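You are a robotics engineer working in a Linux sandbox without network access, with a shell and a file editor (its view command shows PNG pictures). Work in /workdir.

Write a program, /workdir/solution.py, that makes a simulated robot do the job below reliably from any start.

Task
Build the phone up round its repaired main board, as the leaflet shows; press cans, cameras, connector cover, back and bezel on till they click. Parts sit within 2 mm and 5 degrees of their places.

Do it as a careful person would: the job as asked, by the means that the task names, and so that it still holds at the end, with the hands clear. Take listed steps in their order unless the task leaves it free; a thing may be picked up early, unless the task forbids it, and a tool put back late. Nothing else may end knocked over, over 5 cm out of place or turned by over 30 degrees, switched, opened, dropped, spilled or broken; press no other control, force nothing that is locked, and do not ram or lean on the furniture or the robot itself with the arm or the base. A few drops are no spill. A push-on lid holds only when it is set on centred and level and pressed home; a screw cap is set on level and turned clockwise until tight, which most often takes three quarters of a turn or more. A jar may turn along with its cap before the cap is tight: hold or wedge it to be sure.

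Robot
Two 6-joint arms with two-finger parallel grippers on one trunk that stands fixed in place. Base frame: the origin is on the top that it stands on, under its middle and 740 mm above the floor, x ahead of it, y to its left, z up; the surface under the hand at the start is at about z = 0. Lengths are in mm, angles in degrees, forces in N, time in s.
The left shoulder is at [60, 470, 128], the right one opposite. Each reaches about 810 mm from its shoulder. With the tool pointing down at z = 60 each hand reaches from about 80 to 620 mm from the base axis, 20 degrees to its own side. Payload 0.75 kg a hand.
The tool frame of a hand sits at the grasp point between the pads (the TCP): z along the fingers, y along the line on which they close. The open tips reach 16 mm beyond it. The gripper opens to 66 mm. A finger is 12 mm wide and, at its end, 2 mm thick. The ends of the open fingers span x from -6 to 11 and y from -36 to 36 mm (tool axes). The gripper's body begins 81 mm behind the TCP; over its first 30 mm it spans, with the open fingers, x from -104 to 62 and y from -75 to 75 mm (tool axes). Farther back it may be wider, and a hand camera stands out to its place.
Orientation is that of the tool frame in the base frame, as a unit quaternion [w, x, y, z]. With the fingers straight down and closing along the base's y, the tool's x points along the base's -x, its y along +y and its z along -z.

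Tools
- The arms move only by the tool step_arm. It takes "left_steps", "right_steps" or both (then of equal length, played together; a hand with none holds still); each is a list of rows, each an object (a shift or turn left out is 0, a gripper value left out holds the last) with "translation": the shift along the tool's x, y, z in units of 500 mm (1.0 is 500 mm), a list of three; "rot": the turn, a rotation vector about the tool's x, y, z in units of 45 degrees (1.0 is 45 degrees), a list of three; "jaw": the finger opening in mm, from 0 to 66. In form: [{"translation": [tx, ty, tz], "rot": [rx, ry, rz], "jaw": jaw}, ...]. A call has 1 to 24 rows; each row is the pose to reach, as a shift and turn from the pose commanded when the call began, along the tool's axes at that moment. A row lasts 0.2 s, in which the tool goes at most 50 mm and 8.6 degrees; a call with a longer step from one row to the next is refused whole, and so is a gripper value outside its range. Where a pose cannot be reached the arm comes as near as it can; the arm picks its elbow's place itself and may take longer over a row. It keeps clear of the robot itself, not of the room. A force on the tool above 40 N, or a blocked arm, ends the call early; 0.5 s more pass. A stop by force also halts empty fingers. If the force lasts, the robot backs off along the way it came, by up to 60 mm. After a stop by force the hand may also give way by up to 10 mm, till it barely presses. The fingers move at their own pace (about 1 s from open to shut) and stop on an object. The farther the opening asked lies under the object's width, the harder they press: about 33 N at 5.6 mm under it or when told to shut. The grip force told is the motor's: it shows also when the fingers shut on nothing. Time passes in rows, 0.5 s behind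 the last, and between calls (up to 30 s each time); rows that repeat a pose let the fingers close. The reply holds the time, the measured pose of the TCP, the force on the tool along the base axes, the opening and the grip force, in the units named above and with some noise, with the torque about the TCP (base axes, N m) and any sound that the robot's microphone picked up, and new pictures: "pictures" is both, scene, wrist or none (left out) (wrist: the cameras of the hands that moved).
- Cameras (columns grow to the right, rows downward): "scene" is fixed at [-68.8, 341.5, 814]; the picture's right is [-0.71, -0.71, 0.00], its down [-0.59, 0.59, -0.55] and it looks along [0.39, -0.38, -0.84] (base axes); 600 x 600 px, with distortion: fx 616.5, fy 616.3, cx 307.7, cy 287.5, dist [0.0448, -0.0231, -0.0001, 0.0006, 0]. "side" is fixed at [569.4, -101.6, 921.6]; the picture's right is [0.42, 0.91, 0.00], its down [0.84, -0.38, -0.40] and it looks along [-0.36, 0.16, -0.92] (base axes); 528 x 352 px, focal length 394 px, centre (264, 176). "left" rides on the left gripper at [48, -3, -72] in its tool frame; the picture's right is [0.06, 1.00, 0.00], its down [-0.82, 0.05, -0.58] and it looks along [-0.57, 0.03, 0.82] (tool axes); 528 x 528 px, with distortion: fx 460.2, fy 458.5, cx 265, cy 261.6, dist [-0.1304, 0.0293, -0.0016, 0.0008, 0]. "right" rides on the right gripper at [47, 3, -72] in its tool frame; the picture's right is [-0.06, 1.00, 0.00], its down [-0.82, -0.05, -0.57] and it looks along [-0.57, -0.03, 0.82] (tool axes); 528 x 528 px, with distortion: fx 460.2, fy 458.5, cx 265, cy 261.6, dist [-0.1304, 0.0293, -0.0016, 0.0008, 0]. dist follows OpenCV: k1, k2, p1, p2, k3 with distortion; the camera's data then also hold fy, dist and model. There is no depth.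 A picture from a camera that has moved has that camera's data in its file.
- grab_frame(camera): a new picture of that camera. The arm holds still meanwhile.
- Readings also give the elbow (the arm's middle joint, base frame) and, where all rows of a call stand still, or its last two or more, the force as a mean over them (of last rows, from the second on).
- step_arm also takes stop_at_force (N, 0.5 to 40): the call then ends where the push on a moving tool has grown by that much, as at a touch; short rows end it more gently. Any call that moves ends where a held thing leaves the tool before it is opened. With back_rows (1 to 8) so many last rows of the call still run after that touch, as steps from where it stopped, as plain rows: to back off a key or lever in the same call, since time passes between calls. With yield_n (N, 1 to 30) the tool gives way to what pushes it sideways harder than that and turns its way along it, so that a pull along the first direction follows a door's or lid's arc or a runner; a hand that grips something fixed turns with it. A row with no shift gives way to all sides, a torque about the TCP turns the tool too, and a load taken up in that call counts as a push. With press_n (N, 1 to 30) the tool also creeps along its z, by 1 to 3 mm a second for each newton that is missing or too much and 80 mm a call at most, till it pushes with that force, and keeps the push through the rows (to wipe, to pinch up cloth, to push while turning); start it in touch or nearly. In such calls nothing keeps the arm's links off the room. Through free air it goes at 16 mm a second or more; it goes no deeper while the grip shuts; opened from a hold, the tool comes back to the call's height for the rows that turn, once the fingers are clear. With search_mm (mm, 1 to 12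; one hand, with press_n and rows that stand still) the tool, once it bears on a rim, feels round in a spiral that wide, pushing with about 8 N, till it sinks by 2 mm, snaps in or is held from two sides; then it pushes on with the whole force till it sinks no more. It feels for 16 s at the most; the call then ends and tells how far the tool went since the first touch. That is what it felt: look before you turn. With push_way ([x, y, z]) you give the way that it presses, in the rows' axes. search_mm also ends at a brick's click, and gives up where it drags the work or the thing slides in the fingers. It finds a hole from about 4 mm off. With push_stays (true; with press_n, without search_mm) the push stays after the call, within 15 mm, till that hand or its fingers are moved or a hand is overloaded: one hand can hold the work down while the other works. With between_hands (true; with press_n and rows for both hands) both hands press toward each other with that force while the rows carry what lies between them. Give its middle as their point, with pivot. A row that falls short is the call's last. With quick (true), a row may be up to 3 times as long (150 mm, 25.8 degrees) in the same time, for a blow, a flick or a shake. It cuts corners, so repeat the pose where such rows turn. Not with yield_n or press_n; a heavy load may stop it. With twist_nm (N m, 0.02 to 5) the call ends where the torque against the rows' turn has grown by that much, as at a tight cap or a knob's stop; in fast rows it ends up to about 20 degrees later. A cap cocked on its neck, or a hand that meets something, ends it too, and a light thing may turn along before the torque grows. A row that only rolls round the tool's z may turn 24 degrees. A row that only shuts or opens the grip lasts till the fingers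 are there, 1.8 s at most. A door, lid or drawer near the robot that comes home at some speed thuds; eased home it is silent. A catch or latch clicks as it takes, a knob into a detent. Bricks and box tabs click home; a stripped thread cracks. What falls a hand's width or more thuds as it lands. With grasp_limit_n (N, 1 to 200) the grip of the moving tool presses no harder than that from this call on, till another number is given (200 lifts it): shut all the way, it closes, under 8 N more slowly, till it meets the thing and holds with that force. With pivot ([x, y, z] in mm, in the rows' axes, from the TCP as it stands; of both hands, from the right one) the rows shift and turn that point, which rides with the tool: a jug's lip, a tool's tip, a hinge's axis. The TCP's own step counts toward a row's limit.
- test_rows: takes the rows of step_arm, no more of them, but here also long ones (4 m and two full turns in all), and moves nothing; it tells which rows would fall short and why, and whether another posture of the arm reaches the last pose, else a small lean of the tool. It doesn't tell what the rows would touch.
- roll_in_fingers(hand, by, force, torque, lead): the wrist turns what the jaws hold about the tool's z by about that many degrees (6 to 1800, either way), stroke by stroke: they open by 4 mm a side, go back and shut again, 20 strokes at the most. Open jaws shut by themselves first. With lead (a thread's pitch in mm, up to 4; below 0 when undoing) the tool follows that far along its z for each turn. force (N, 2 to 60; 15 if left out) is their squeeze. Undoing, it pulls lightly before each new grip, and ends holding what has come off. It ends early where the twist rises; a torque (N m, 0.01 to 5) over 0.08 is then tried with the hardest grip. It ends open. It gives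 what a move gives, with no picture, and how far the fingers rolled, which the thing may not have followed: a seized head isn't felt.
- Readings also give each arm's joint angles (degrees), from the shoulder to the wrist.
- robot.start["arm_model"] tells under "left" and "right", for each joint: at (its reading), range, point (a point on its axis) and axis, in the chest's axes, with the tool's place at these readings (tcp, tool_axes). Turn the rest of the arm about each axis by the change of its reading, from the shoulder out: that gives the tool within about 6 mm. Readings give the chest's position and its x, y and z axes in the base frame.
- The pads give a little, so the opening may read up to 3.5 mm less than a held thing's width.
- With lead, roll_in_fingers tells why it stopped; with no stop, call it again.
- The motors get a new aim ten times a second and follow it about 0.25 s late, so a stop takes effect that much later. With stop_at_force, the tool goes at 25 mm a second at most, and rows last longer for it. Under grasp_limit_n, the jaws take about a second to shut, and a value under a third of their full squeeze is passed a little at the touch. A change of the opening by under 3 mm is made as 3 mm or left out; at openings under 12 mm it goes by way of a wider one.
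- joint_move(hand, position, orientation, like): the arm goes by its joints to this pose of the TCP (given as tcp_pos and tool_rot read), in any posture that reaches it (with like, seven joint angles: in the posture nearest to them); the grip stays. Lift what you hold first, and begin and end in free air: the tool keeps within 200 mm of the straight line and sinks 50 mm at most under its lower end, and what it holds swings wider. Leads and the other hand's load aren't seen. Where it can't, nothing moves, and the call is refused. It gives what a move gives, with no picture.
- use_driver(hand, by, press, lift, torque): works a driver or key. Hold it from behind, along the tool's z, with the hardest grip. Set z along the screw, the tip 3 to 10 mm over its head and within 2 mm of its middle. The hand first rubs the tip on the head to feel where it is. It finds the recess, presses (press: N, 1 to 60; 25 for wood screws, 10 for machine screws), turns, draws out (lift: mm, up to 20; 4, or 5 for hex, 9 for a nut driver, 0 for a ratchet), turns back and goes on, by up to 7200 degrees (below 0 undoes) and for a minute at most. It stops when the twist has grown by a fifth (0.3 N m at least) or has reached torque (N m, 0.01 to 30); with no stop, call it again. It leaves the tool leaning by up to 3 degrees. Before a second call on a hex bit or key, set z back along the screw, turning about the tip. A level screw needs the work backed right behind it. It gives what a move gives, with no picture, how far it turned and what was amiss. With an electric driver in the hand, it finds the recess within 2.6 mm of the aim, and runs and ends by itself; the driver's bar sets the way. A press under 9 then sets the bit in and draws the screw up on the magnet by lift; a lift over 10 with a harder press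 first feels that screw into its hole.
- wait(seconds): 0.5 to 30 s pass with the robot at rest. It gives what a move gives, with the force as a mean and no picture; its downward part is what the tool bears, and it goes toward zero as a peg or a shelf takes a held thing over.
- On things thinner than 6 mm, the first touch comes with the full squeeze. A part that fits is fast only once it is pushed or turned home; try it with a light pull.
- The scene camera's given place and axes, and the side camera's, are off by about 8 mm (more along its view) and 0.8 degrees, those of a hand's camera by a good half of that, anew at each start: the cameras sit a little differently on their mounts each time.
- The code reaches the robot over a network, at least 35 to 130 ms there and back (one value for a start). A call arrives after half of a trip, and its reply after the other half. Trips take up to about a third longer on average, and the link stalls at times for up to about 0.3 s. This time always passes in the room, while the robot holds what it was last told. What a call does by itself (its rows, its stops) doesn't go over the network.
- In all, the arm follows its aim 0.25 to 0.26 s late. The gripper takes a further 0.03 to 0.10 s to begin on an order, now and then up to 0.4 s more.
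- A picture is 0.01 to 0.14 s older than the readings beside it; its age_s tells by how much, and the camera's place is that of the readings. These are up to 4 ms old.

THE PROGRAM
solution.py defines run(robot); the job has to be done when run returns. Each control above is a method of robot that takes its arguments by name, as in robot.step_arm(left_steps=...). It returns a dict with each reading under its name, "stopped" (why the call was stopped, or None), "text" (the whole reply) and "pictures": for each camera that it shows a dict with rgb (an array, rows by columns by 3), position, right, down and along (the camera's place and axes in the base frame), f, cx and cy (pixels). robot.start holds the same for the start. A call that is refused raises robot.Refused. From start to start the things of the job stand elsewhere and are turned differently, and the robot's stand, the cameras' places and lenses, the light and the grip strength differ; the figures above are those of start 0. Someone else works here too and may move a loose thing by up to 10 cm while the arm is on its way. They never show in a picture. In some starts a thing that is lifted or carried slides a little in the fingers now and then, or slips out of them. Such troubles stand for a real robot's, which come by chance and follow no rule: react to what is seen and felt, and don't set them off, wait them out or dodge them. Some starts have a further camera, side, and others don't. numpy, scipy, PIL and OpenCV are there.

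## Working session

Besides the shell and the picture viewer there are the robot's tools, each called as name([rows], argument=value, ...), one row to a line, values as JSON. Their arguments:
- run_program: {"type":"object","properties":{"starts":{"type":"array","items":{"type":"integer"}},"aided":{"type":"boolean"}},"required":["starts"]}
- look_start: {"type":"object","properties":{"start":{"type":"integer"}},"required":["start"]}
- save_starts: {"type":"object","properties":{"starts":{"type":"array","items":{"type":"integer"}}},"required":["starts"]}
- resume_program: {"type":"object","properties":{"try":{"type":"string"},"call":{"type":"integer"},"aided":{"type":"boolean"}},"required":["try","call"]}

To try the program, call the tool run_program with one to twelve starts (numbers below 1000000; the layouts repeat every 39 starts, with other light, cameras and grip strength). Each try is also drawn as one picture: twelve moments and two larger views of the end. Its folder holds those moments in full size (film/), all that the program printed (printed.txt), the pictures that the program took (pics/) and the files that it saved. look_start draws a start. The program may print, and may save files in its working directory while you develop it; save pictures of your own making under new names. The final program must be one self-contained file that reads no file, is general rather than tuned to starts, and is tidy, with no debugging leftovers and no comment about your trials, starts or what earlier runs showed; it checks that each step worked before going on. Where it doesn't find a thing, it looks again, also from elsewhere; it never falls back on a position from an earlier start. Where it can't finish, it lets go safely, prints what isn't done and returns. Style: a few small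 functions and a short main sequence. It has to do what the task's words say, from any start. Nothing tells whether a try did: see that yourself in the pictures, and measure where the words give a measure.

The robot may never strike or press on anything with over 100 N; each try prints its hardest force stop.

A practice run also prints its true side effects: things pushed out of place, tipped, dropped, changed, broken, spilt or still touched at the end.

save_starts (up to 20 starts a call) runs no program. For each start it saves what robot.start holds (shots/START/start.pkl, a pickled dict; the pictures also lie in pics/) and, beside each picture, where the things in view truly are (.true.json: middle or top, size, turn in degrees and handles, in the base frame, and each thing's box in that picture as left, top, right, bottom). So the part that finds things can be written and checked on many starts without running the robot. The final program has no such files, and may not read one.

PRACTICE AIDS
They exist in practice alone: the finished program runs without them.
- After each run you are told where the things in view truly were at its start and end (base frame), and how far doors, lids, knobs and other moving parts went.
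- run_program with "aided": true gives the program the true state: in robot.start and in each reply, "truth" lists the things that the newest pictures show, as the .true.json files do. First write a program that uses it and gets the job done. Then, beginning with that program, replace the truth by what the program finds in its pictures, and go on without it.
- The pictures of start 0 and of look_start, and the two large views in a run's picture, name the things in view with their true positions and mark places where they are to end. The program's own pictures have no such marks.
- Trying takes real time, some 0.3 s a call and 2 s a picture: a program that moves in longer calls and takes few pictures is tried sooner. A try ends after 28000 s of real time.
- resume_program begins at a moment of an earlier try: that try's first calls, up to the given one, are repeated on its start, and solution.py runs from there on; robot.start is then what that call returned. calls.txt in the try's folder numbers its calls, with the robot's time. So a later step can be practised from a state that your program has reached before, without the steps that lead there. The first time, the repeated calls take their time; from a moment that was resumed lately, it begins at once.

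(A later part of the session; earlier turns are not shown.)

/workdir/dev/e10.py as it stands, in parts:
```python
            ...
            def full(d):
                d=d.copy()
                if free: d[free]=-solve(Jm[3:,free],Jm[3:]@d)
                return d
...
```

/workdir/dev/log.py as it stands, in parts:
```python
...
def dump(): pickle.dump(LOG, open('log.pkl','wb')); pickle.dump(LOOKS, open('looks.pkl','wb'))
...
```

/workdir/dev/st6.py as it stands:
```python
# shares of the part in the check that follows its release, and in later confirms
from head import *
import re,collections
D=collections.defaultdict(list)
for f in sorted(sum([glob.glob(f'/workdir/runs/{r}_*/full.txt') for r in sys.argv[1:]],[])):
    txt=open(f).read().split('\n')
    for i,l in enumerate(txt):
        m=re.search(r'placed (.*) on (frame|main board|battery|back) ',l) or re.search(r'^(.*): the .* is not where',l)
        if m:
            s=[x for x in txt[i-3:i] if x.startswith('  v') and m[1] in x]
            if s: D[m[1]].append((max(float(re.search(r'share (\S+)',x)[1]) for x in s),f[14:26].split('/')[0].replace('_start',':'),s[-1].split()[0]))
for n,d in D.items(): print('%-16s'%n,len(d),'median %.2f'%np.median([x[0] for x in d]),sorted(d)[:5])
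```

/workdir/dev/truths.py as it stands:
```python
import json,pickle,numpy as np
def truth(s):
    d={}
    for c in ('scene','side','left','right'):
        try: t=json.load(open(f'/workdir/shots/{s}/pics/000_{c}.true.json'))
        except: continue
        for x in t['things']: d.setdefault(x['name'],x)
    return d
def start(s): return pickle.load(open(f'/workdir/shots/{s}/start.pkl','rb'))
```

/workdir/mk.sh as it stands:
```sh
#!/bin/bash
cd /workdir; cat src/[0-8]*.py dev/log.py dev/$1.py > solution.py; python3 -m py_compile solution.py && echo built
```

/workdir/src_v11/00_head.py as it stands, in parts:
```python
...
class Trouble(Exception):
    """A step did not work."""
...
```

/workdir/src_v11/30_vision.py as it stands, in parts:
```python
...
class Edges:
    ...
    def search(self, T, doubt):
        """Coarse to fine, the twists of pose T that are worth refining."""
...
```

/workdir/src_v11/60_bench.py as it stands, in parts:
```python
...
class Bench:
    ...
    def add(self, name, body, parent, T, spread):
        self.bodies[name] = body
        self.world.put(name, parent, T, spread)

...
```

run_program(starts=[145,146,147,148,149,150,151,152,153,154,155,156])

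```text
start 145: the program ran to its end; ended at 1469 s after 967 calls; force stops 0; side effects: none; picture: runs/064_start145/film.png
truly, at the start (base frame, mm): repaired main board middle [216.0, 177.0, 16.0], turned -87.0 degrees; phone earpiece middle [341.0, 101.0, 15.0], turned -87.0 degrees; coin motor middle [221.0, 97.0, 15.0], turned -87.0 degrees; loudspeaker box middle [391.0, 191.0, 16.0], turned -87.0 degrees; small charging board middle [395.0, 122.0, 15.0], turned -87.0 degrees; flat phone battery middle [206.0, -230.0, 15.0], turned -78.0 degrees; charging coil plate middle [284.0, -213.0, 13.0], turned -78.0 degrees; sim card carrier middle [365.0, -184.0, 15.0], turned -78.0 degrees; large shield can middle [281.0, 190.0, 14.0], turned -87.0 degrees; small shield can middle [283.0, 145.0, 14.0], turned -87.0 degrees; connector cover middle [286.0, 98.0, 14.0], turned -87.0 degrees; large camera middle [336.0, 193.0, 15.0], turned -87.0 degrees; small camera middle [338.0, 148.0, 15.0], turned -87.0 degrees; teal phone back middle [275.0, -313.0, 14.0], turned -78.0 degrees; camera bezel middle [385.0, -253.0, 14.0], turned -78.0 degrees; open phone frame middle [308.0, -50.0, 27.0], turned -90.0 degrees
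truly, at the end (base frame, mm): repaired main board middle [348.0, -51.0, 28.0], turned -90.0 degrees; coin motor middle [265.0, -34.0, 27.0], turned -90.0 degrees; loudspeaker box middle [247.0, -33.0, 28.0], turned -90.0 degrees; small charging board middle [246.0, -63.0, 27.0], turned -90.0 degrees; flat phone battery middle [301.0, -51.0, 27.0], turned -90.0 degrees; charging coil plate middle [301.0, -50.0, 30.0], turned -90.0 degrees; sim card carrier middle [265.0, -70.0, 27.0], turned -90.0 degrees; large shield can middle [353.0, -52.0, 27.0], turned -90.0 degrees; teal phone back middle [308.0, -50.0, 32.0], turned -90.0 degrees; camera bezel middle [349.0, -32.0, 34.0], turned -90.0 degrees; wide parts board middle [295.0, -262.0, 7.0], turned -78.0 degrees; black spacer middle [293.0, -527.0, 10.0], turned -90.0 degrees; thumb nut middle [341.0, -527.0, 12.0], turned -90.0 degrees; small heat pad middle [225.0, -553.0, 10.0], turned -90.0 degrees; black spacer middle [293.0, -572.0, 10.0], turned -90.0 degrees; thumb nut middle [341.0, -572.0, 12.0], turned -90.0 degrees
The phone is built up.

start 146: the program ran to its end; ended at 1508 s after 988 calls; force stops 0; side effects: none; picture: runs/064_start146/film.png
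truly, at the start (base frame, mm): repaired main board middle [224.0, 171.0, 16.0], turned -64.0 degrees; phone earpiece middle [368.0, 150.0, 15.0], turned -64.0 degrees; coin motor middle [259.0, 99.0, 15.0], turned -64.0 degrees; loudspeaker box middle [379.0, 253.0, 16.0], turned -64.0 degrees; small charging board middle [410.0, 190.0, 15.0], turned -64.0 degrees; flat phone battery middle [151.0, -149.0, 15.0], turned -93.0 degrees; charging coil plate middle [231.0, -152.0, 13.0], turned -93.0 degrees; sim card carrier middle [316.0, -144.0, 15.0], turned -93.0 degrees; large shield can middle [278.0, 209.0, 14.0], turned -64.0 degrees; small shield can middle [298.0, 168.0, 14.0], turned -64.0 degrees; connector cover middle [319.0, 125.0, 14.0], turned -64.0 degrees; large camera middle [327.0, 233.0, 15.0], turned -64.0 degrees; small camera middle [347.0, 193.0, 15.0], turned -64.0 degrees; teal phone back middle [196.0, -246.0, 14.0], turned -93.0 degrees; camera bezel middle [318.0, -216.0, 14.0], turned -93.0 degrees; open phone frame middle [308.0, -50.0, 27.0], turned -90.0 degrees
truly, at the end (base frame, mm): repaired main board middle [348.0, -51.0, 28.0], turned -90.0 degrees; coin motor middle [266.0, -34.0, 27.0], turned -91.0 degrees; loudspeaker box middle [247.0, -33.0, 28.0], turned -91.0 degrees; small charging board middle [247.0, -62.0, 27.0], turned -90.0 degrees; flat phone battery middle [302.0, -50.0, 27.0], turned -90.0 degrees; charging coil plate middle [302.0, -51.0, 30.0], turned -90.0 degrees; sim card carrier middle [265.0, -70.0, 27.0], turned -90.0 degrees; large shield can middle [353.0, -52.0, 27.0], turned -90.0 degrees; teal phone back middle [308.0, -50.0, 32.0], turned -90.0 degrees; camera bezel middle [349.0, -31.0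, 34.0], turned -90.0 degrees; black spacer middle [293.0, -527.0, 10.0], turned -90.0 degrees; thumb nut middle [341.0, -527.0, 12.0], turned -90.0 degrees; small heat pad middle [225.0, -553.0, 10.0], turned -90.0 degrees; wide parts board middle [228.0, -202.0, 7.0], turned -93.0 degrees; black spacer middle [293.0, -572.0, 10.0], turned -90.0 degrees; thumb nut middle [341.0, -572.0, 12.0], turned -90.0 degrees
regrip coin motor 8.9 [ 0.03 -0.2   0.43]
The phone is built up.

start 147: the program ran to its end; ended at 1391 s after 878 calls; force stops 0; side effects: none; picture: runs/064_start147/film.png
truly, at the start (base frame, mm): repaired main board middle [180.0, 172.0, 16.0], turned -90.0 degrees; phone earpiece middle [299.0, 88.0, 15.0], turned -90.0 degrees; coin motor middle [179.0, 92.0, 15.0], turned -90.0 degrees; loudspeaker box middle [355.0, 176.0, 16.0], turned -90.0 degrees; small charging board middle [354.0, 106.0, 15.0], turned -90.0 degrees; flat phone battery middle [126.0, -196.0, 15.0], turned -86.0 degrees; charging coil plate middle [206.0, -190.0, 13.0], turned -86.0 degrees; sim card carrier middle [290.0, -172.0, 15.0], turned -86.0 degrees; large shield can middle [245.0, 182.0, 14.0], turned -90.0 degrees; small shield can middle [245.0, 137.0, 14.0], turned -90.0 degrees; connector cover middle [244.0, 89.0, 14.0], turned -90.0 degrees; large camera middle [300.0, 181.0, 15.0], turned -90.0 degrees; small camera middle [300.0, 136.0, 15.0], turned -90.0 degrees; teal phone back middle [183.0, -287.0, 14.0], turned -86.0 degrees; camera bezel middle [300.0, -243.0, 14.0], turned -86.0 degrees; open phone frame middle [308.0, -50.0, 27.0], turned -90.0 degrees
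truly, at the end (base frame, mm): repaired main board middle [348.0, -51.0, 28.0], turned -90.0 degrees; coin motor middle [265.0, -34.0, 27.0], turned -90.0 degrees; loudspeaker box middle [246.0, -33.0, 28.0], turned -90.0 degrees; small charging board middle [246.0, -63.0, 27.0], turned -90.0 degrees; flat phone battery middle [301.0, -51.0, 27.0], turned -90.0 degrees; charging coil plate middle [301.0, -51.0, 30.0], turned -90.0 degrees; sim card carrier middle [265.0, -70.0, 27.0], turned -90.0 degrees; large shield can middle [353.0, -52.0, 27.0], turned -90.0 degrees; connector cover middle [335.0, -52.0, 27.0], turned -90.0 degrees; teal phone back middle [308.0, -50.0, 32.0], turned -90.0 degrees; camera bezel middle [350.0, -32.0, 34.0], turned -90.0 degrees; wide parts board middle [210.0, -240.0, 7.0], turned -86.0 degrees; black spacer middle [293.0, -527.0, 10.0], turned -90.0 degrees; thumb nut middle [341.0, -527.0, 12.0], turned -90.0 degrees; small heat pad middle [225.0, -553.0, 10.0], turned -90.0 degrees; black spacer middle [293.0, -572.0, 10.0], turned -90.0 degrees
The phone is built up.

start 148: the program ran to its end; ended at 1455 s after 942 calls; force stops 0; side effects: none; picture: runs/064_start148/film.png
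truly, at the start (base frame, mm): repaired main board middle [180.0, 137.0, 16.0], turned -69.0 degrees; phone earpiece middle [322.0, 102.0, 15.0], turned -69.0 degrees; coin motor middle [209.0, 62.0, 15.0], turned -69.0 degrees; loudspeaker box middle [342.0, 204.0, 16.0], turned -69.0 degrees; small charging board middle [367.0, 139.0, 15.0], turned -69.0 degrees; flat phone battery middle [225.0, -228.0, 15.0], turned -78.0 degrees; charging coil plate middle [303.0, -211.0, 13.0], turned -78.0 degrees; sim card carrier middle [383.0, -181.0, 15.0], turned -78.0 degrees; large shield can middle [237.0, 169.0, 14.0], turned -69.0 degrees; small shield can middle [253.0, 127.0, 14.0], turned -69.0 degrees; connector cover middle [270.0, 83.0, 14.0], turned -69.0 degrees; large camera middle [288.0, 189.0, 15.0], turned -69.0 degrees; small camera middle [305.0, 147.0, 15.0], turned -69.0 degrees; teal phone back middle [294.0, -310.0, 14.0], turned -78.0 degrees; camera bezel middle [403.0, -250.0, 14.0], turned -78.0 degrees; open phone frame middle [308.0, -50.0, 27.0], turned -90.0 degrees
truly, at the end (base frame, mm): repaired main board middle [348.0, -51.0, 28.0], turned -90.0 degrees; coin motor middle [265.0, -34.0, 27.0], turned -90.0 degrees; loudspeaker box middle [247.0, -33.0, 28.0], turned -89.0 degrees; small charging board middle [246.0, -63.0, 27.0], turned -90.0 degrees; flat phone battery middle [301.0, -50.0, 27.0], turned -90.0 degrees; charging coil plate middle [301.0, -51.0, 30.0], turned -91.0 degrees; sim card carrier middle [266.0, -70.0, 27.0], turned -90.0 degrees; large shield can middle [353.0, -52.0, 27.0], turned -90.0 degrees; connector cover middle [335.0, -52.0, 27.0], turned -90.0 degrees; teal phone back middle [308.0, -50.0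, 32.0], turned -90.0 degrees; camera bezel middle [349.0, -31.0, 34.0], turned -90.0 degrees; wide parts board middle [313.0, -260.0, 7.0], turned -78.0 degrees; black spacer middle [293.0, -527.0, 10.0], turned -90.0 degrees; thumb nut middle [341.0, -527.0, 12.0], turned -90.0 degrees; small heat pad middle [225.0, -553.0, 10.0], turned -90.0 degrees; black spacer middle [293.0, -572.0, 10.0], turned -90.0 degrees
The phone is built up.

start 149: the program ran to its end; ended at 1530 s after 997 calls; force stops 0; side effects: none; picture: runs/064_start149/film.png
truly, at the start (base frame, mm): repaired main board middle [152.0, 257.0, 16.0], turned -116.0 degrees; phone earpiece middle [223.0, 130.0, 15.0], turned -116.0 degrees; coin motor middle [117.0, 185.0, 15.0], turned -116.0 degrees; loudspeaker box middle [311.0, 185.0, 16.0], turned -116.0 degrees; small charging board middle [280.0, 122.0, 15.0], turned -116.0 degrees; flat phone battery middle [144.0, -135.0, 15.0], turned -82.0 degrees; charging coil plate middle [223.0, -124.0, 13.0], turned -82.0 degrees; sim card carrier middle [306.0, -100.0, 15.0], turned -82.0 degrees; large shield can middle [214.0, 237.0, 14.0], turned -116.0 degrees; small shield can middle [195.0, 197.0, 14.0], turned -116.0 degrees; connector cover middle [174.0, 154.0, 14.0], turned -116.0 degrees; large camera middle [264.0, 213.0, 15.0], turned -116.0 degrees; small camera middle [244.0, 173.0, 15.0], turned -116.0 degrees; teal phone back middle [206.0, -222.0, 14.0], turned -82.0 degrees; camera bezel middle [320.0, -171.0, 14.0], turned -82.0 degrees; thumb nut middle [341.0, -477.0, 12.0], turned -90.0 degrees
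truly, at the end (base frame, mm): repaired main board middle [348.0, 0.0, 28.0], turned -90.0 degrees; loudspeaker box middle [246.0, 17.0, 28.0], turned -90.0 degrees; small charging board middle [247.0, -12.0, 27.0], turned -90.0 degrees; flat phone battery middle [302.0, 0.0, 27.0], turned -90.0 degrees; charging coil plate middle [301.0, 0.0, 30.0], turned -90.0 degrees; sim card carrier middle [266.0, -19.0, 27.0], turned -90.0 degrees; large shield can middle [353.0, -1.0, 27.0], turned -90.0 degrees; teal phone back middle [308.0, 0.0, 32.0], turned -90.0 degrees; camera bezel middle [350.0, 19.0, 34.0], turned -90.0 degrees; black spacer middle [293.0, -477.0, 10.0], turned -90.0 degrees; thumb nut middle [341.0, -477.0, 12.0], turned -90.0 degrees; small heat pad middle [225.0, -503.0, 10.0], turned -90.0 degrees; black spacer middle [293.0, -522.0, 10.0], turned -90.0 degrees; thumb nut middle [341.0, -522.0, 12.0], turned -90.0 degrees; clamp parts board middle [323.0, -545.0, 7.0], turned -90.0 degrees; black spacer middle [293.0, -567.0, 10.0], turned -90.0 degrees
BAD placed small can on main board [ 0.25 -0.04  0.15 -0.36  0.04  3.67]
SIM carrier: the SIM carrier is not where it should be
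confirm SIM carrier True [269. -34.  26.] -> [270.8 -32.6  25.4] tilt 0 t=1275
The phone is built up.

start 150: the program ran to its end; ended at 1420 s after 924 calls; force stops 0; side effects: none; picture: runs/064_start150/film.png
truly, at the start (base frame, mm): repaired main board middle [238.0, 225.0, 16.0], turned -91.0 degrees; phone earpiece middle [356.0, 139.0, 15.0], turned -91.0 degrees; coin motor middle [236.0, 145.0, 15.0], turned -91.0 degrees; loudspeaker box middle [413.0, 226.0, 16.0], turned -91.0 degrees; small charging board middle [412.0, 156.0, 15.0], turned -91.0 degrees; flat phone battery middle [230.0, -108.0, 15.0], turned -115.0 degrees; charging coil plate middle [302.0, -142.0, 13.0], turned -115.0 degrees; sim card carrier middle [384.0, -168.0, 15.0], turned -115.0 degrees; large shield can middle [304.0, 233.0, 14.0], turned -91.0 degrees; small shield can middle [303.0, 188.0, 14.0], turned -91.0 degrees; connector cover middle [301.0, 140.0, 14.0], turned -91.0 degrees; large camera middle [359.0, 232.0, 15.0], turned -91.0 degrees; small camera middle [358.0, 187.0, 15.0], turned -91.0 degrees; teal phone back middle [234.0, -215.0, 14.0], turned -115.0 degrees; camera bezel middle [358.0, -235.0, 14.0], turned -115.0 degrees; open phone frame middle [358.0, 0.0, 27.0], turned -90.0 degrees
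truly, at the end (base frame, mm): repaired main board middle [398.0, 0.0, 28.0], turned -90.0 degrees; loudspeaker box middle [296.0, 18.0, 28.0], turned -90.0 degrees; small charging board middle [296.0, -12.0, 27.0], turned -91.0 degrees; flat phone battery middle [351.0, 0.0, 27.0], turned -90.0 degrees; charging coil plate middle [351.0, 0.0, 30.0], turned -90.0 degrees; sim card carrier middle [315.0, -19.0, 27.0], turned -90.0 degrees; large shield can middle [403.0, -1.0, 27.0], turned -90.0 degrees; small shield can middle [394.0, -20.0, 27.0], turned -89.0 degrees; connector cover middle [385.0, -1.0, 27.0], turned -90.0 degrees; large camera middle [407.0, 19.0, 28.0], turned -90.0 degrees; teal phone back middle [358.0, 0.0, 32.0], turned -90.0 degrees; camera bezel middle [399.0, 19.0, 34.0], turned -90.0 degrees; small heat pad middle [275.0, -503.0, 10.0], turned -90.0 degrees; black spacer middle [343.0, -477.0, 10.0], turned -90.0 degrees; thumb nut middle [391.0, -477.0, 12.0], turned -90.0 degrees; black spacer middle [343.0, -522.0, 10.0], turned -90.0 degrees
The phone is built up.

start 151: the program ran to its end; ended at 1458 s after 917 calls; force stops 0; side effects: none; picture: runs/064_start151/film.png
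truly, at the start (base frame, mm): repaired main board middle [193.0, 200.0, 16.0], turned -87.0 degrees; phone earpiece middle [318.0, 124.0, 15.0], turned -87.0 degrees; coin motor middle [198.0, 121.0, 15.0], turned -87.0 degrees; loudspeaker box middle [368.0, 215.0, 16.0], turned -87.0 degrees; small charging board middle [372.0, 145.0, 15.0], turned -87.0 degrees; flat phone battery middle [196.0, -206.0, 15.0], turned -112.0 degrees; charging coil plate middle [271.0, -235.0, 13.0], turned -112.0 degrees; sim card carrier middle [354.0, -255.0, 15.0], turned -112.0 degrees; large shield can middle [258.0, 214.0, 14.0], turned -87.0 degrees; small shield can middle [260.0, 169.0, 14.0], turned -87.0 degrees; connector cover middle [263.0, 121.0, 14.0], turned -87.0 degrees; large camera middle [313.0, 217.0, 15.0], turned -87.0 degrees; small camera middle [315.0, 172.0, 15.0], turned -87.0 degrees; teal phone back middle [208.0, -312.0, 14.0], turned -112.0 degrees; camera bezel middle [333.0, -324.0, 14.0], turned -112.0 degrees; open phone frame middle [308.0, -50.0, 27.0], turned -90.0 degrees
truly, at the end (base frame, mm): repaired main board middle [349.0, -51.0, 28.0], turned -90.0 degrees; phone earpiece middle [374.0, -50.0, 27.0], turned -90.0 degrees; coin motor middle [266.0, -33.0, 27.0], turned -90.0 degrees; loudspeaker box middle [246.0, -33.0, 28.0], turned -90.0 degrees; small charging board middle [247.0, -62.0, 27.0], turned -90.0 degrees; flat phone battery middle [301.0, -50.0, 27.0], turned -90.0 degrees; charging coil plate middle [302.0, -50.0, 30.0], turned -90.0 degrees; sim card carrier middle [265.0, -70.0, 27.0], turned -90.0 degrees; large shield can middle [354.0, -52.0, 27.0], turned -89.0 degrees; small shield can middle [345.0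, -71.0, 27.0], turned -90.0 degrees; connector cover middle [335.0, -52.0, 27.0], turned -90.0 degrees; large camera middle [358.0, -32.0, 28.0], turned -90.0 degrees; small camera middle [341.0, -32.0, 28.0], turned -90.0 degrees; teal phone back middle [308.0, -50.0, 32.0], turned -90.0 degrees; camera bezel middle [350.0, -32.0, 34.0], turned -91.0 degrees; wide parts board middle [252.0, -282.0, 7.0], turned -112.0 degrees
The phone is built up.

start 152: the program ran to its end; ended at 1506 s after 952 calls; force stops 0; side effects: none; picture: runs/064_start152/film.png
truly, at the start (base frame, mm): repaired main board middle [247.0, 247.0, 16.0], turned -121.0 degrees; phone earpiece middle [306.0, 113.0, 15.0], turned -121.0 degrees; coin motor middle [205.0, 178.0, 15.0], turned -121.0 degrees; loudspeaker box middle [399.0, 160.0, 16.0], turned -121.0 degrees; small charging board middle [363.0, 100.0, 15.0], turned -121.0 degrees; flat phone battery middle [180.0, -215.0, 15.0], turned -71.0 degrees; charging coil plate middle [256.0, -190.0, 13.0], turned -71.0 degrees; sim card carrier middle [332.0, -151.0, 15.0], turned -71.0 degrees; large shield can middle [307.0, 221.0, 14.0], turned -121.0 degrees; small shield can middle [284.0, 183.0, 14.0], turned -121.0 degrees; connector cover middle [259.0, 142.0, 14.0], turned -121.0 degrees; large camera middle [355.0, 193.0, 15.0], turned -121.0 degrees; small camera middle [331.0, 154.0, 15.0], turned -121.0 degrees; teal phone back middle [258.0, -289.0, 14.0], turned -71.0 degrees; camera bezel middle [360.0, -218.0, 14.0], turned -71.0 degrees; open phone frame middle [308.0, -50.0, 27.0], turned -90.0 degrees
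truly, at the end (base frame, mm): repaired main board middle [348.0, -51.0, 28.0], turned -90.0 degrees; coin motor middle [265.0, -33.0, 27.0], turned -89.0 degrees; loudspeaker box middle [247.0, -33.0, 28.0], turned -90.0 degrees; small charging board middle [247.0, -62.0, 27.0], turned -90.0 degrees; flat phone battery middle [301.0, -51.0, 27.0], turned -90.0 degrees; charging coil plate middle [302.0, -51.0, 30.0], turned -90.0 degrees; sim card carrier middle [266.0, -70.0, 27.0], turned -90.0 degrees; large shield can middle [353.0, -52.0, 27.0], turned -90.0 degrees; small shield can middle [344.0, -71.0, 27.0], turned -88.0 degrees; connector cover middle [335.0, -52.0, 27.0], turned -90.0 degrees; teal phone back middle [308.0, -50.0, 32.0], turned -90.0 degrees; camera bezel middle [349.0, -32.0, 34.0], turned -90.0 degrees; wide parts board middle [272.0, -237.0, 7.0], turned -71.0 degrees; black spacer middle [293.0, -527.0, 10.0], turned -90.0 degrees; thumb nut middle [341.0, -527.0, 12.0], turned -90.0 degrees; small heat pad middle [225.0, -553.0, 10.0], turned -90.0 degrees
The phone is built up.

start 153: the program ran to its end; ended at 1553 s after 966 calls; force stops 0; side effects: none; picture: runs/064_start153/film.png
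truly, at the start (base frame, mm): repaired main board middle [268.0, 154.0, 16.0], turned -95.0 degrees; phone earpiece middle [380.0, 60.0, 15.0], turned -95.0 degrees; coin motor middle [261.0, 74.0, 15.0], turned -95.0 degrees; loudspeaker box middle [443.0, 143.0, 16.0], turned -95.0 degrees; small charging board middle [437.0, 73.0, 15.0], turned -95.0 degrees; flat phone battery middle [282.0, -199.0, 15.0], turned -110.0 degrees; charging coil plate middle [357.0, -226.0, 13.0], turned -110.0 degrees; sim card carrier middle [441.0, -244.0, 15.0], turned -110.0 degrees; large shield can middle [334.0, 158.0, 14.0], turned -95.0 degrees; small shield can middle [330.0, 113.0, 14.0], turned -95.0 degrees; connector cover middle [325.0, 65.0, 14.0], turned -95.0 degrees; large camera middle [389.0, 153.0, 15.0], turned -95.0 degrees; small camera middle [385.0, 108.0, 15.0], turned -95.0 degrees; teal phone back middle [296.0, -306.0, 14.0], turned -110.0 degrees; camera bezel middle [421.0, -313.0, 14.0], turned -110.0 degrees; open phone frame middle [358.0, -50.0, 27.0], turned -90.0 degrees
truly, at the end (base frame, mm): repaired main board middle [398.0, -51.0, 28.0], turned -90.0 degrees; coin motor middle [315.0, -33.0, 27.0], turned -90.0 degrees; loudspeaker box middle [297.0, -33.0, 28.0], turned -90.0 degrees; small charging board middle [296.0, -63.0, 27.0], turned -90.0 degrees; flat phone battery middle [351.0, -50.0, 27.0], turned -90.0 degrees; charging coil plate middle [351.0, -51.0, 30.0], turned -90.0 degrees; sim card carrier middle [315.0, -70.0, 27.0], turned -90.0 degrees; large shield can middle [403.0, -52.0, 27.0], turned -90.0 degrees; connector cover middle [385.0, -52.0, 27.0], turned -88.0 degrees; teal phone back middle [358.0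, -50.0, 32.0], turned -90.0 degrees; camera bezel middle [400.0, -32.0, 34.0], turned -90.0 degrees; wide parts board middle [340.0, -273.0, 7.0], turned -110.0 degrees; black spacer middle [343.0, -527.0, 10.0], turned -90.0 degrees; small heat pad middle [275.0, -553.0, 10.0], turned -90.0 degrees; thumb nut middle [391.0, -527.0, 12.0], turned -90.0 degrees; black spacer middle [343.0, -572.0, 10.0], turned -90.0 degrees
BAD placed small can on main board [ 0.08 -0.49  0.07 -0.16  0.39  3.81]
The phone is built up.

start 154: the program ran to its end; ended at 1440 s after 886 calls; force stops 0; side effects: none; picture: runs/064_start154/film.png
truly, at the start (base frame, mm): repaired main board middle [250.0, 222.0, 16.0], turned -119.0 degrees; phone earpiece middle [315.0, 92.0, 15.0], turned -119.0 degrees; coin motor middle [211.0, 152.0, 15.0], turned -119.0 degrees; loudspeaker box middle [405.0, 142.0, 16.0], turned -119.0 degrees; small charging board middle [371.0, 81.0, 15.0], turned -119.0 degrees; flat phone battery middle [229.0, -231.0, 15.0], turned -75.0 degrees; charging coil plate middle [306.0, -209.0, 13.0], turned -75.0 degrees; sim card carrier middle [385.0, -175.0, 15.0], turned -75.0 degrees; large shield can middle [311.0, 200.0, 14.0], turned -119.0 degrees; small shield can middle [290.0, 160.0, 14.0], turned -119.0 degrees; connector cover middle [266.0, 118.0, 14.0], turned -119.0 degrees; large camera middle [359.0, 173.0, 15.0], turned -119.0 degrees; small camera middle [338.0, 134.0, 15.0], turned -119.0 degrees; teal phone back middle [302.0, -309.0, 14.0], turned -75.0 degrees; camera bezel middle [409.0, -244.0, 14.0], turned -75.0 degrees; open phone frame middle [308.0, -50.0, 27.0], turned -90.0 degrees
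truly, at the end (base frame, mm): repaired main board middle [348.0, -51.0, 28.0], turned -90.0 degrees; coin motor middle [265.0, -33.0, 27.0], turned -88.0 degrees; loudspeaker box middle [247.0, -32.0, 28.0], turned -91.0 degrees; small charging board middle [246.0, -62.0, 27.0], turned -90.0 degrees; flat phone battery middle [302.0, -50.0, 27.0], turned -90.0 degrees; charging coil plate middle [301.0, -50.0, 30.0], turned -90.0 degrees; sim card carrier middle [265.0, -69.0, 27.0], turned -90.0 degrees; large shield can middle [353.0, -52.0, 27.0], turned -90.0 degrees; connector cover middle [335.0, -52.0, 27.0], turned -89.0 degrees; teal phone back middle [308.0, -50.0, 32.0], turned -90.0 degrees; camera bezel middle [350.0, -31.0, 34.0], turned -90.0 degrees; wide parts board middle [319.0, -258.0, 7.0], turned -75.0 degrees; black spacer middle [293.0, -527.0, 10.0], turned -90.0 degrees; thumb nut middle [341.0, -527.0, 12.0], turned -90.0 degrees; small heat pad middle [225.0, -553.0, 10.0], turned -90.0 degrees; black spacer middle [293.0, -572.0, 10.0], turned -90.0 degrees
BAD placed main board on frame [-0.86 -0.02  2.67 -0.29  6.05  0.26]
The phone is built up.

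start 155: the program ran to its end; ended at 1550 s after 1000 calls; force stops 0; side effects: none; picture: runs/064_start155/film.png
truly, at the start (base frame, mm): repaired main board middle [204.0, 130.0, 16.0], turned -58.0 degrees; phone earpiece middle [350.0, 123.0, 15.0], turned -58.0 degrees; coin motor middle [246.0, 62.0, 15.0], turned -58.0 degrees; loudspeaker box middle [350.0, 227.0, 16.0], turned -58.0 degrees; small charging board middle [387.0, 167.0, 15.0], turned -58.0 degrees; flat phone battery middle [195.0, -213.0, 15.0], turned -87.0 degrees; charging coil plate middle [275.0, -209.0, 13.0], turned -87.0 degrees; sim card carrier middle [359.0, -193.0, 15.0], turned -87.0 degrees; large shield can middle [254.0, 173.0, 14.0], turned -58.0 degrees; small shield can middle [277.0, 135.0, 14.0], turned -58.0 degrees; connector cover middle [303.0, 94.0, 14.0], turned -58.0 degrees; large camera middle [301.0, 202.0, 15.0], turned -58.0 degrees; small camera middle [324.0, 164.0, 15.0], turned -58.0 degrees; teal phone back middle [249.0, -306.0, 14.0], turned -87.0 degrees; camera bezel middle [368.0, -265.0, 14.0], turned -87.0 degrees; open phone frame middle [308.0, -50.0, 27.0], turned -90.0 degrees
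truly, at the end (base frame, mm): repaired main board middle [348.0, -51.0, 28.0], turned -90.0 degrees; coin motor middle [265.0, -33.0, 27.0], turned -90.0 degrees; loudspeaker box middle [247.0, -33.0, 28.0], turned -90.0 degrees; small charging board middle [246.0, -63.0, 27.0], turned -89.0 degrees; flat phone battery middle [301.0, -50.0, 27.0], turned -90.0 degrees; charging coil plate middle [301.0, -51.0, 30.0], turned -90.0 degrees; sim card carrier middle [265.0, -69.0, 27.0], turned -90.0 degrees; large shield can middle [353.0, -52.0, 27.0], turned -90.0 degrees; small shield can middle [344.0, -71.0, 27.0], turned -90.0 degrees; connector cover middle [335.0, -52.0, 27.0], turned -90.0 degrees; large camera middle [357.0, -32.0, 28.0], turned -90.0 degrees; teal phone back middle [308.0, -50.0, 32.0], turned -90.0 degrees; camera bezel middle [349.0, -31.0, 34.0], turned -90.0 degrees; wide parts board middle [277.0, -259.0, 7.0], turned -87.0 degrees; black spacer middle [293.0, -527.0, 10.0], turned -90.0 degrees; thumb nut middle [341.0, -527.0, 12.0], turned -90.0 degrees
The phone is built up.

start 156: the program ran to its end; ended at 1499 s after 897 calls; force stops 0; side effects: none; picture: runs/064_start156/film.png
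truly, at the start (base frame, mm): repaired main board middle [275.0, 220.0, 16.0], turned -103.0 degrees; phone earpiece middle [374.0, 113.0, 15.0], turned -103.0 degrees; coin motor middle [258.0, 142.0, 15.0], turned -103.0 degrees; loudspeaker box middle [447.0, 187.0, 16.0], turned -103.0 degrees; small charging board middle [432.0, 119.0, 15.0], turned -103.0 degrees; flat phone battery middle [218.0, -147.0, 15.0], turned -110.0 degrees; charging coil plate middle [293.0, -174.0, 13.0], turned -110.0 degrees; sim card carrier middle [377.0, -191.0, 15.0], turned -110.0 degrees; large shield can middle [341.0, 216.0, 14.0], turned -103.0 degrees; small shield can middle [331.0, 172.0, 14.0], turned -103.0 degrees; connector cover middle [321.0, 125.0, 14.0], turned -103.0 degrees; large camera middle [395.0, 204.0, 15.0], turned -103.0 degrees; small camera middle [385.0, 160.0, 15.0], turned -103.0 degrees; teal phone back middle [233.0, -253.0, 14.0], turned -110.0 degrees; camera bezel middle [358.0, -261.0, 14.0], turned -110.0 degrees; open phone frame middle [358.0, 0.0, 27.0], turned -90.0 degrees
truly, at the end (base frame, mm): repaired main board middle [398.0, 0.0, 28.0], turned -90.0 degrees; loudspeaker box middle [296.0, 17.0, 28.0], turned -89.0 degrees; small charging board middle [297.0, -12.0, 27.0], turned -89.0 degrees; flat phone battery middle [351.0, 0.0, 27.0], turned -90.0 degrees; sim card carrier middle [315.0, -20.0, 27.0], turned -90.0 degrees; large shield can middle [403.0, -1.0, 27.0], turned -90.0 degrees; teal phone back middle [358.0, 0.0, 32.0], turned -90.0 degrees; camera bezel middle [399.0, 19.0, 34.0], turned -90.0 degrees; small heat pad middle [275.0, -503.0, 10.0], turned -90.0 degrees; black spacer middle [343.0,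 -477.0, 10.0], turned -90.0 degrees; thumb nut middle [391.0, -477.0, 12.0], turned -90.0 degrees; black spacer middle [343.0, -522.0, 10.0], turned -90.0 degrees; wide parts board middle [276.0, -221.0, 7.0], turned -110.0 degrees; thumb nut middle [391.0, -522.0, 12.0], turned -90.0 degrees; black spacer middle [343.0, -567.0, 10.0], turned -90.0 degrees; customer mainboard middle [275.0, -593.0, 15.0], turned -90.0 degrees
The phone is built up.
```

```bash
cd /workdir/dev && python3 st6.py 064 | grep -E "earpiece|coin|charging|SIM|coil"; python3 - <<'EOF'
exec(open('/workdir/dev/head.py').read())
import re,collections
D=collections.defaultdict(list)
for f in sorted(sum([glob.glob(f'/workdir/runs/{r}_*/full.txt') for r in ('059','060','063','064')],[])):
    for l in open(f):
        m=re.search(r'(placed|pressed|squared) (.*?) (on \w+( board)?|left|right) .*?\[([^\[]*)\]$',l.strip())
        if m: D[m[1],m[2]].append(np.array(m[5].split(),float))
for k,v in D.items():
    v=np.array(v); print('%-8s %-16s'%k,len(v),'med',np.median(v,0)[[0,1,2,5]],'yaw pct',np.percentile(v[:,5],[0,10,90,100]),'shift max %.2f'%norm(v[:,:2],axis=1).max())
EOF
```

```text
coin motor       12 median 0.85 [(0.81, '064:149', 'v103'), (0.82, '064:153', 'v100'), (0.83, '064:151', 'v095'), (0.84, '064:150', 'v103'), (0.84, '064:152', 'v095')]
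earpiece         12 median 0.93 [(0.77, '064:150', 'v113'), (0.87, '064:151', 'v105'), (0.88, '064:156', 'v105'), (0.91, '064:149', 'v113'), (0.92, '064:146', 'v108')]
charging board   12 median 0.69 [(0.41, '064:152', 'v115'), (0.53, '064:146', 'v118'), (0.55, '064:156', 'v115'), (0.61, '064:150', 'v123'), (0.67, '064:149', 'v123')]
coil plate       12 median 0.69 [(0.6, '064:152', 'v145'), (0.63, '064:149', 'v153'), (0.67, '064:146', 'v148'), (0.67, '064:154', 'v150'), (0.67, '064:156', 'v145')]
SIM carrier      1 median 0.39 [(0.39, '064:149', 'v174')]
placed   main board       48 med [-0.08  0.2  -0.19 -0.08] yaw pct [-0.96 -0.47  0.18  0.7 ] shift max 0.86
placed   large can        48 med [0.1  0.01 0.42 0.08] yaw pct [-0.43 -0.23  0.41  3.35] shift max 0.57
pressed  large can        48 med [ 0.22 -0.15 -0.15  0.04] yaw pct [-0.62 -0.31  0.56  1.74] shift max 0.52
placed   small can        48 med [ 0.06 -0.08  0.27  0.11] yaw pct [-0.61 -0.37  1.83  3.95] shift max 0.90
pressed  small can        49 med [ 0.24 -0.18 -0.07  0.01] yaw pct [-0.55 -0.34  0.74  1.11] shift max 0.60
placed   large camera     48 med [ 0.33  0.13 -0.11 -0.2 ] yaw pct [-1.92 -0.87  0.78  1.88] shift max 0.82
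pressed  large camera     48 med [-0.04  0.1  -0.06 -0.06] yaw pct [-0.52 -0.3   0.19  0.5 ] shift max 0.37
placed   small camera     48 med [ 0.24  0.02  0.1  -0.15] yaw pct [-1.25 -0.89  0.48  0.98] shift max 0.94
pressed  small camera     51 med [ 0.06  0.02 -0.08  0.01] yaw pct [-0.28 -0.2   0.23  4.67] shift max 0.40
placed   connector cover  48 med [ 0.02  0.22  0.4  -0.17] yaw pct [-1.13 -0.63  0.49  1.24] shift max 0.64
pressed  connector cover  47 med [ 0.16  0.   -0.09  0.23] yaw pct [-0.86 -0.24  0.64  0.96] shift max 0.41
placed   coin motor       48 med [ 0.11 -0.18 -0.16  0.  ] yaw pct [-0.01 -0.01  0.01  0.28] shift max 1.02
placed   earpiece         48 med [-0.1  -0.34 -0.12  0.15] yaw pct [-2.17 -0.72  0.53  4.42] shift max 3.77
placed   loudspeaker      48 med [-0.15 -0.01 -0.27 -0.01] yaw pct [-0.94 -0.5   0.35  1.83] shift max 0.90
placed   battery          48 med [-0.07  0.03 -0.23 -0.06] yaw pct [-0.77 -0.33  0.24  0.8 ] shift max 0.58
placed   coil plate       48 med [ 0.07  0.07 -0.04 -0.15] yaw pct [-1.34 -0.79  1.3   2.42] shift max 0.56
placed   back             47 med [-0.05 -0.24  0.85 -0.04] yaw pct [-0.6  -0.21  0.19  0.46] shift max 0.83
pressed  back             46 med [-0.08 -0.27 -0.11  0.01] yaw pct [-0.31 -0.12  0.23  0.4 ] shift max 0.90
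placed   bezel            47 med [-0.16  0.43  0.63 -0.12] yaw pct [-0.74 -0.44  0.17  0.39] shift max 1.01
pressed  bezel            47 med [-0.05  0.14  0.15 -0.05] yaw pct [-1.72 -0.64  0.2   0.32] shift max 0.32
placed   charging board   47 med [ 0.26 -0.1  -0.73 -0.34] yaw pct [-1.73 -1.16  0.29  1.03] shift max 1.35
squared  small camera     4 med [-0.17 -0.12 -0.11  3.58] yaw pct [1.87 2.35 4.95 5.5 ] shift max 0.22
squared  small can        6 med [ 0.12 -0.18  0.32  1.66] yaw pct [0.58 0.92 4.04 5.44] shift max 0.54
```

```bash
cd /workdir; cp -r src src_v12; cat > dev/e41.py <<'EOF'
ONCE=set()
def _forced(fn):
    f=globals()[fn]
    def g(b,part,*a):
        f(b,part,*a)
        if part.name not in ONCE:
            ONCE.add(part.name); raise Trouble('forced')
    globals()[fn]=g
_forced('place'); _forced('slide_in')
def quiet2(run):
    import io,contextlib,traceback
    def go(robot):
        buf=open('full.txt','w')
        with contextlib.redirect_stdout(buf):
            try: run(robot)
            except Exception: traceback.print_exc(file=buf)
        buf.close(); dump()
        print(''.join(l for l in open('full.txt') if not l.startswith(('  v','  settle','==','  ok','  !!')) and 'forced' not in l and not (l.startswith('confirm') and ' True ' in l)))
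    return go
run=quiet2(run)
EOF
./mk.sh e41
```

```text
built
```

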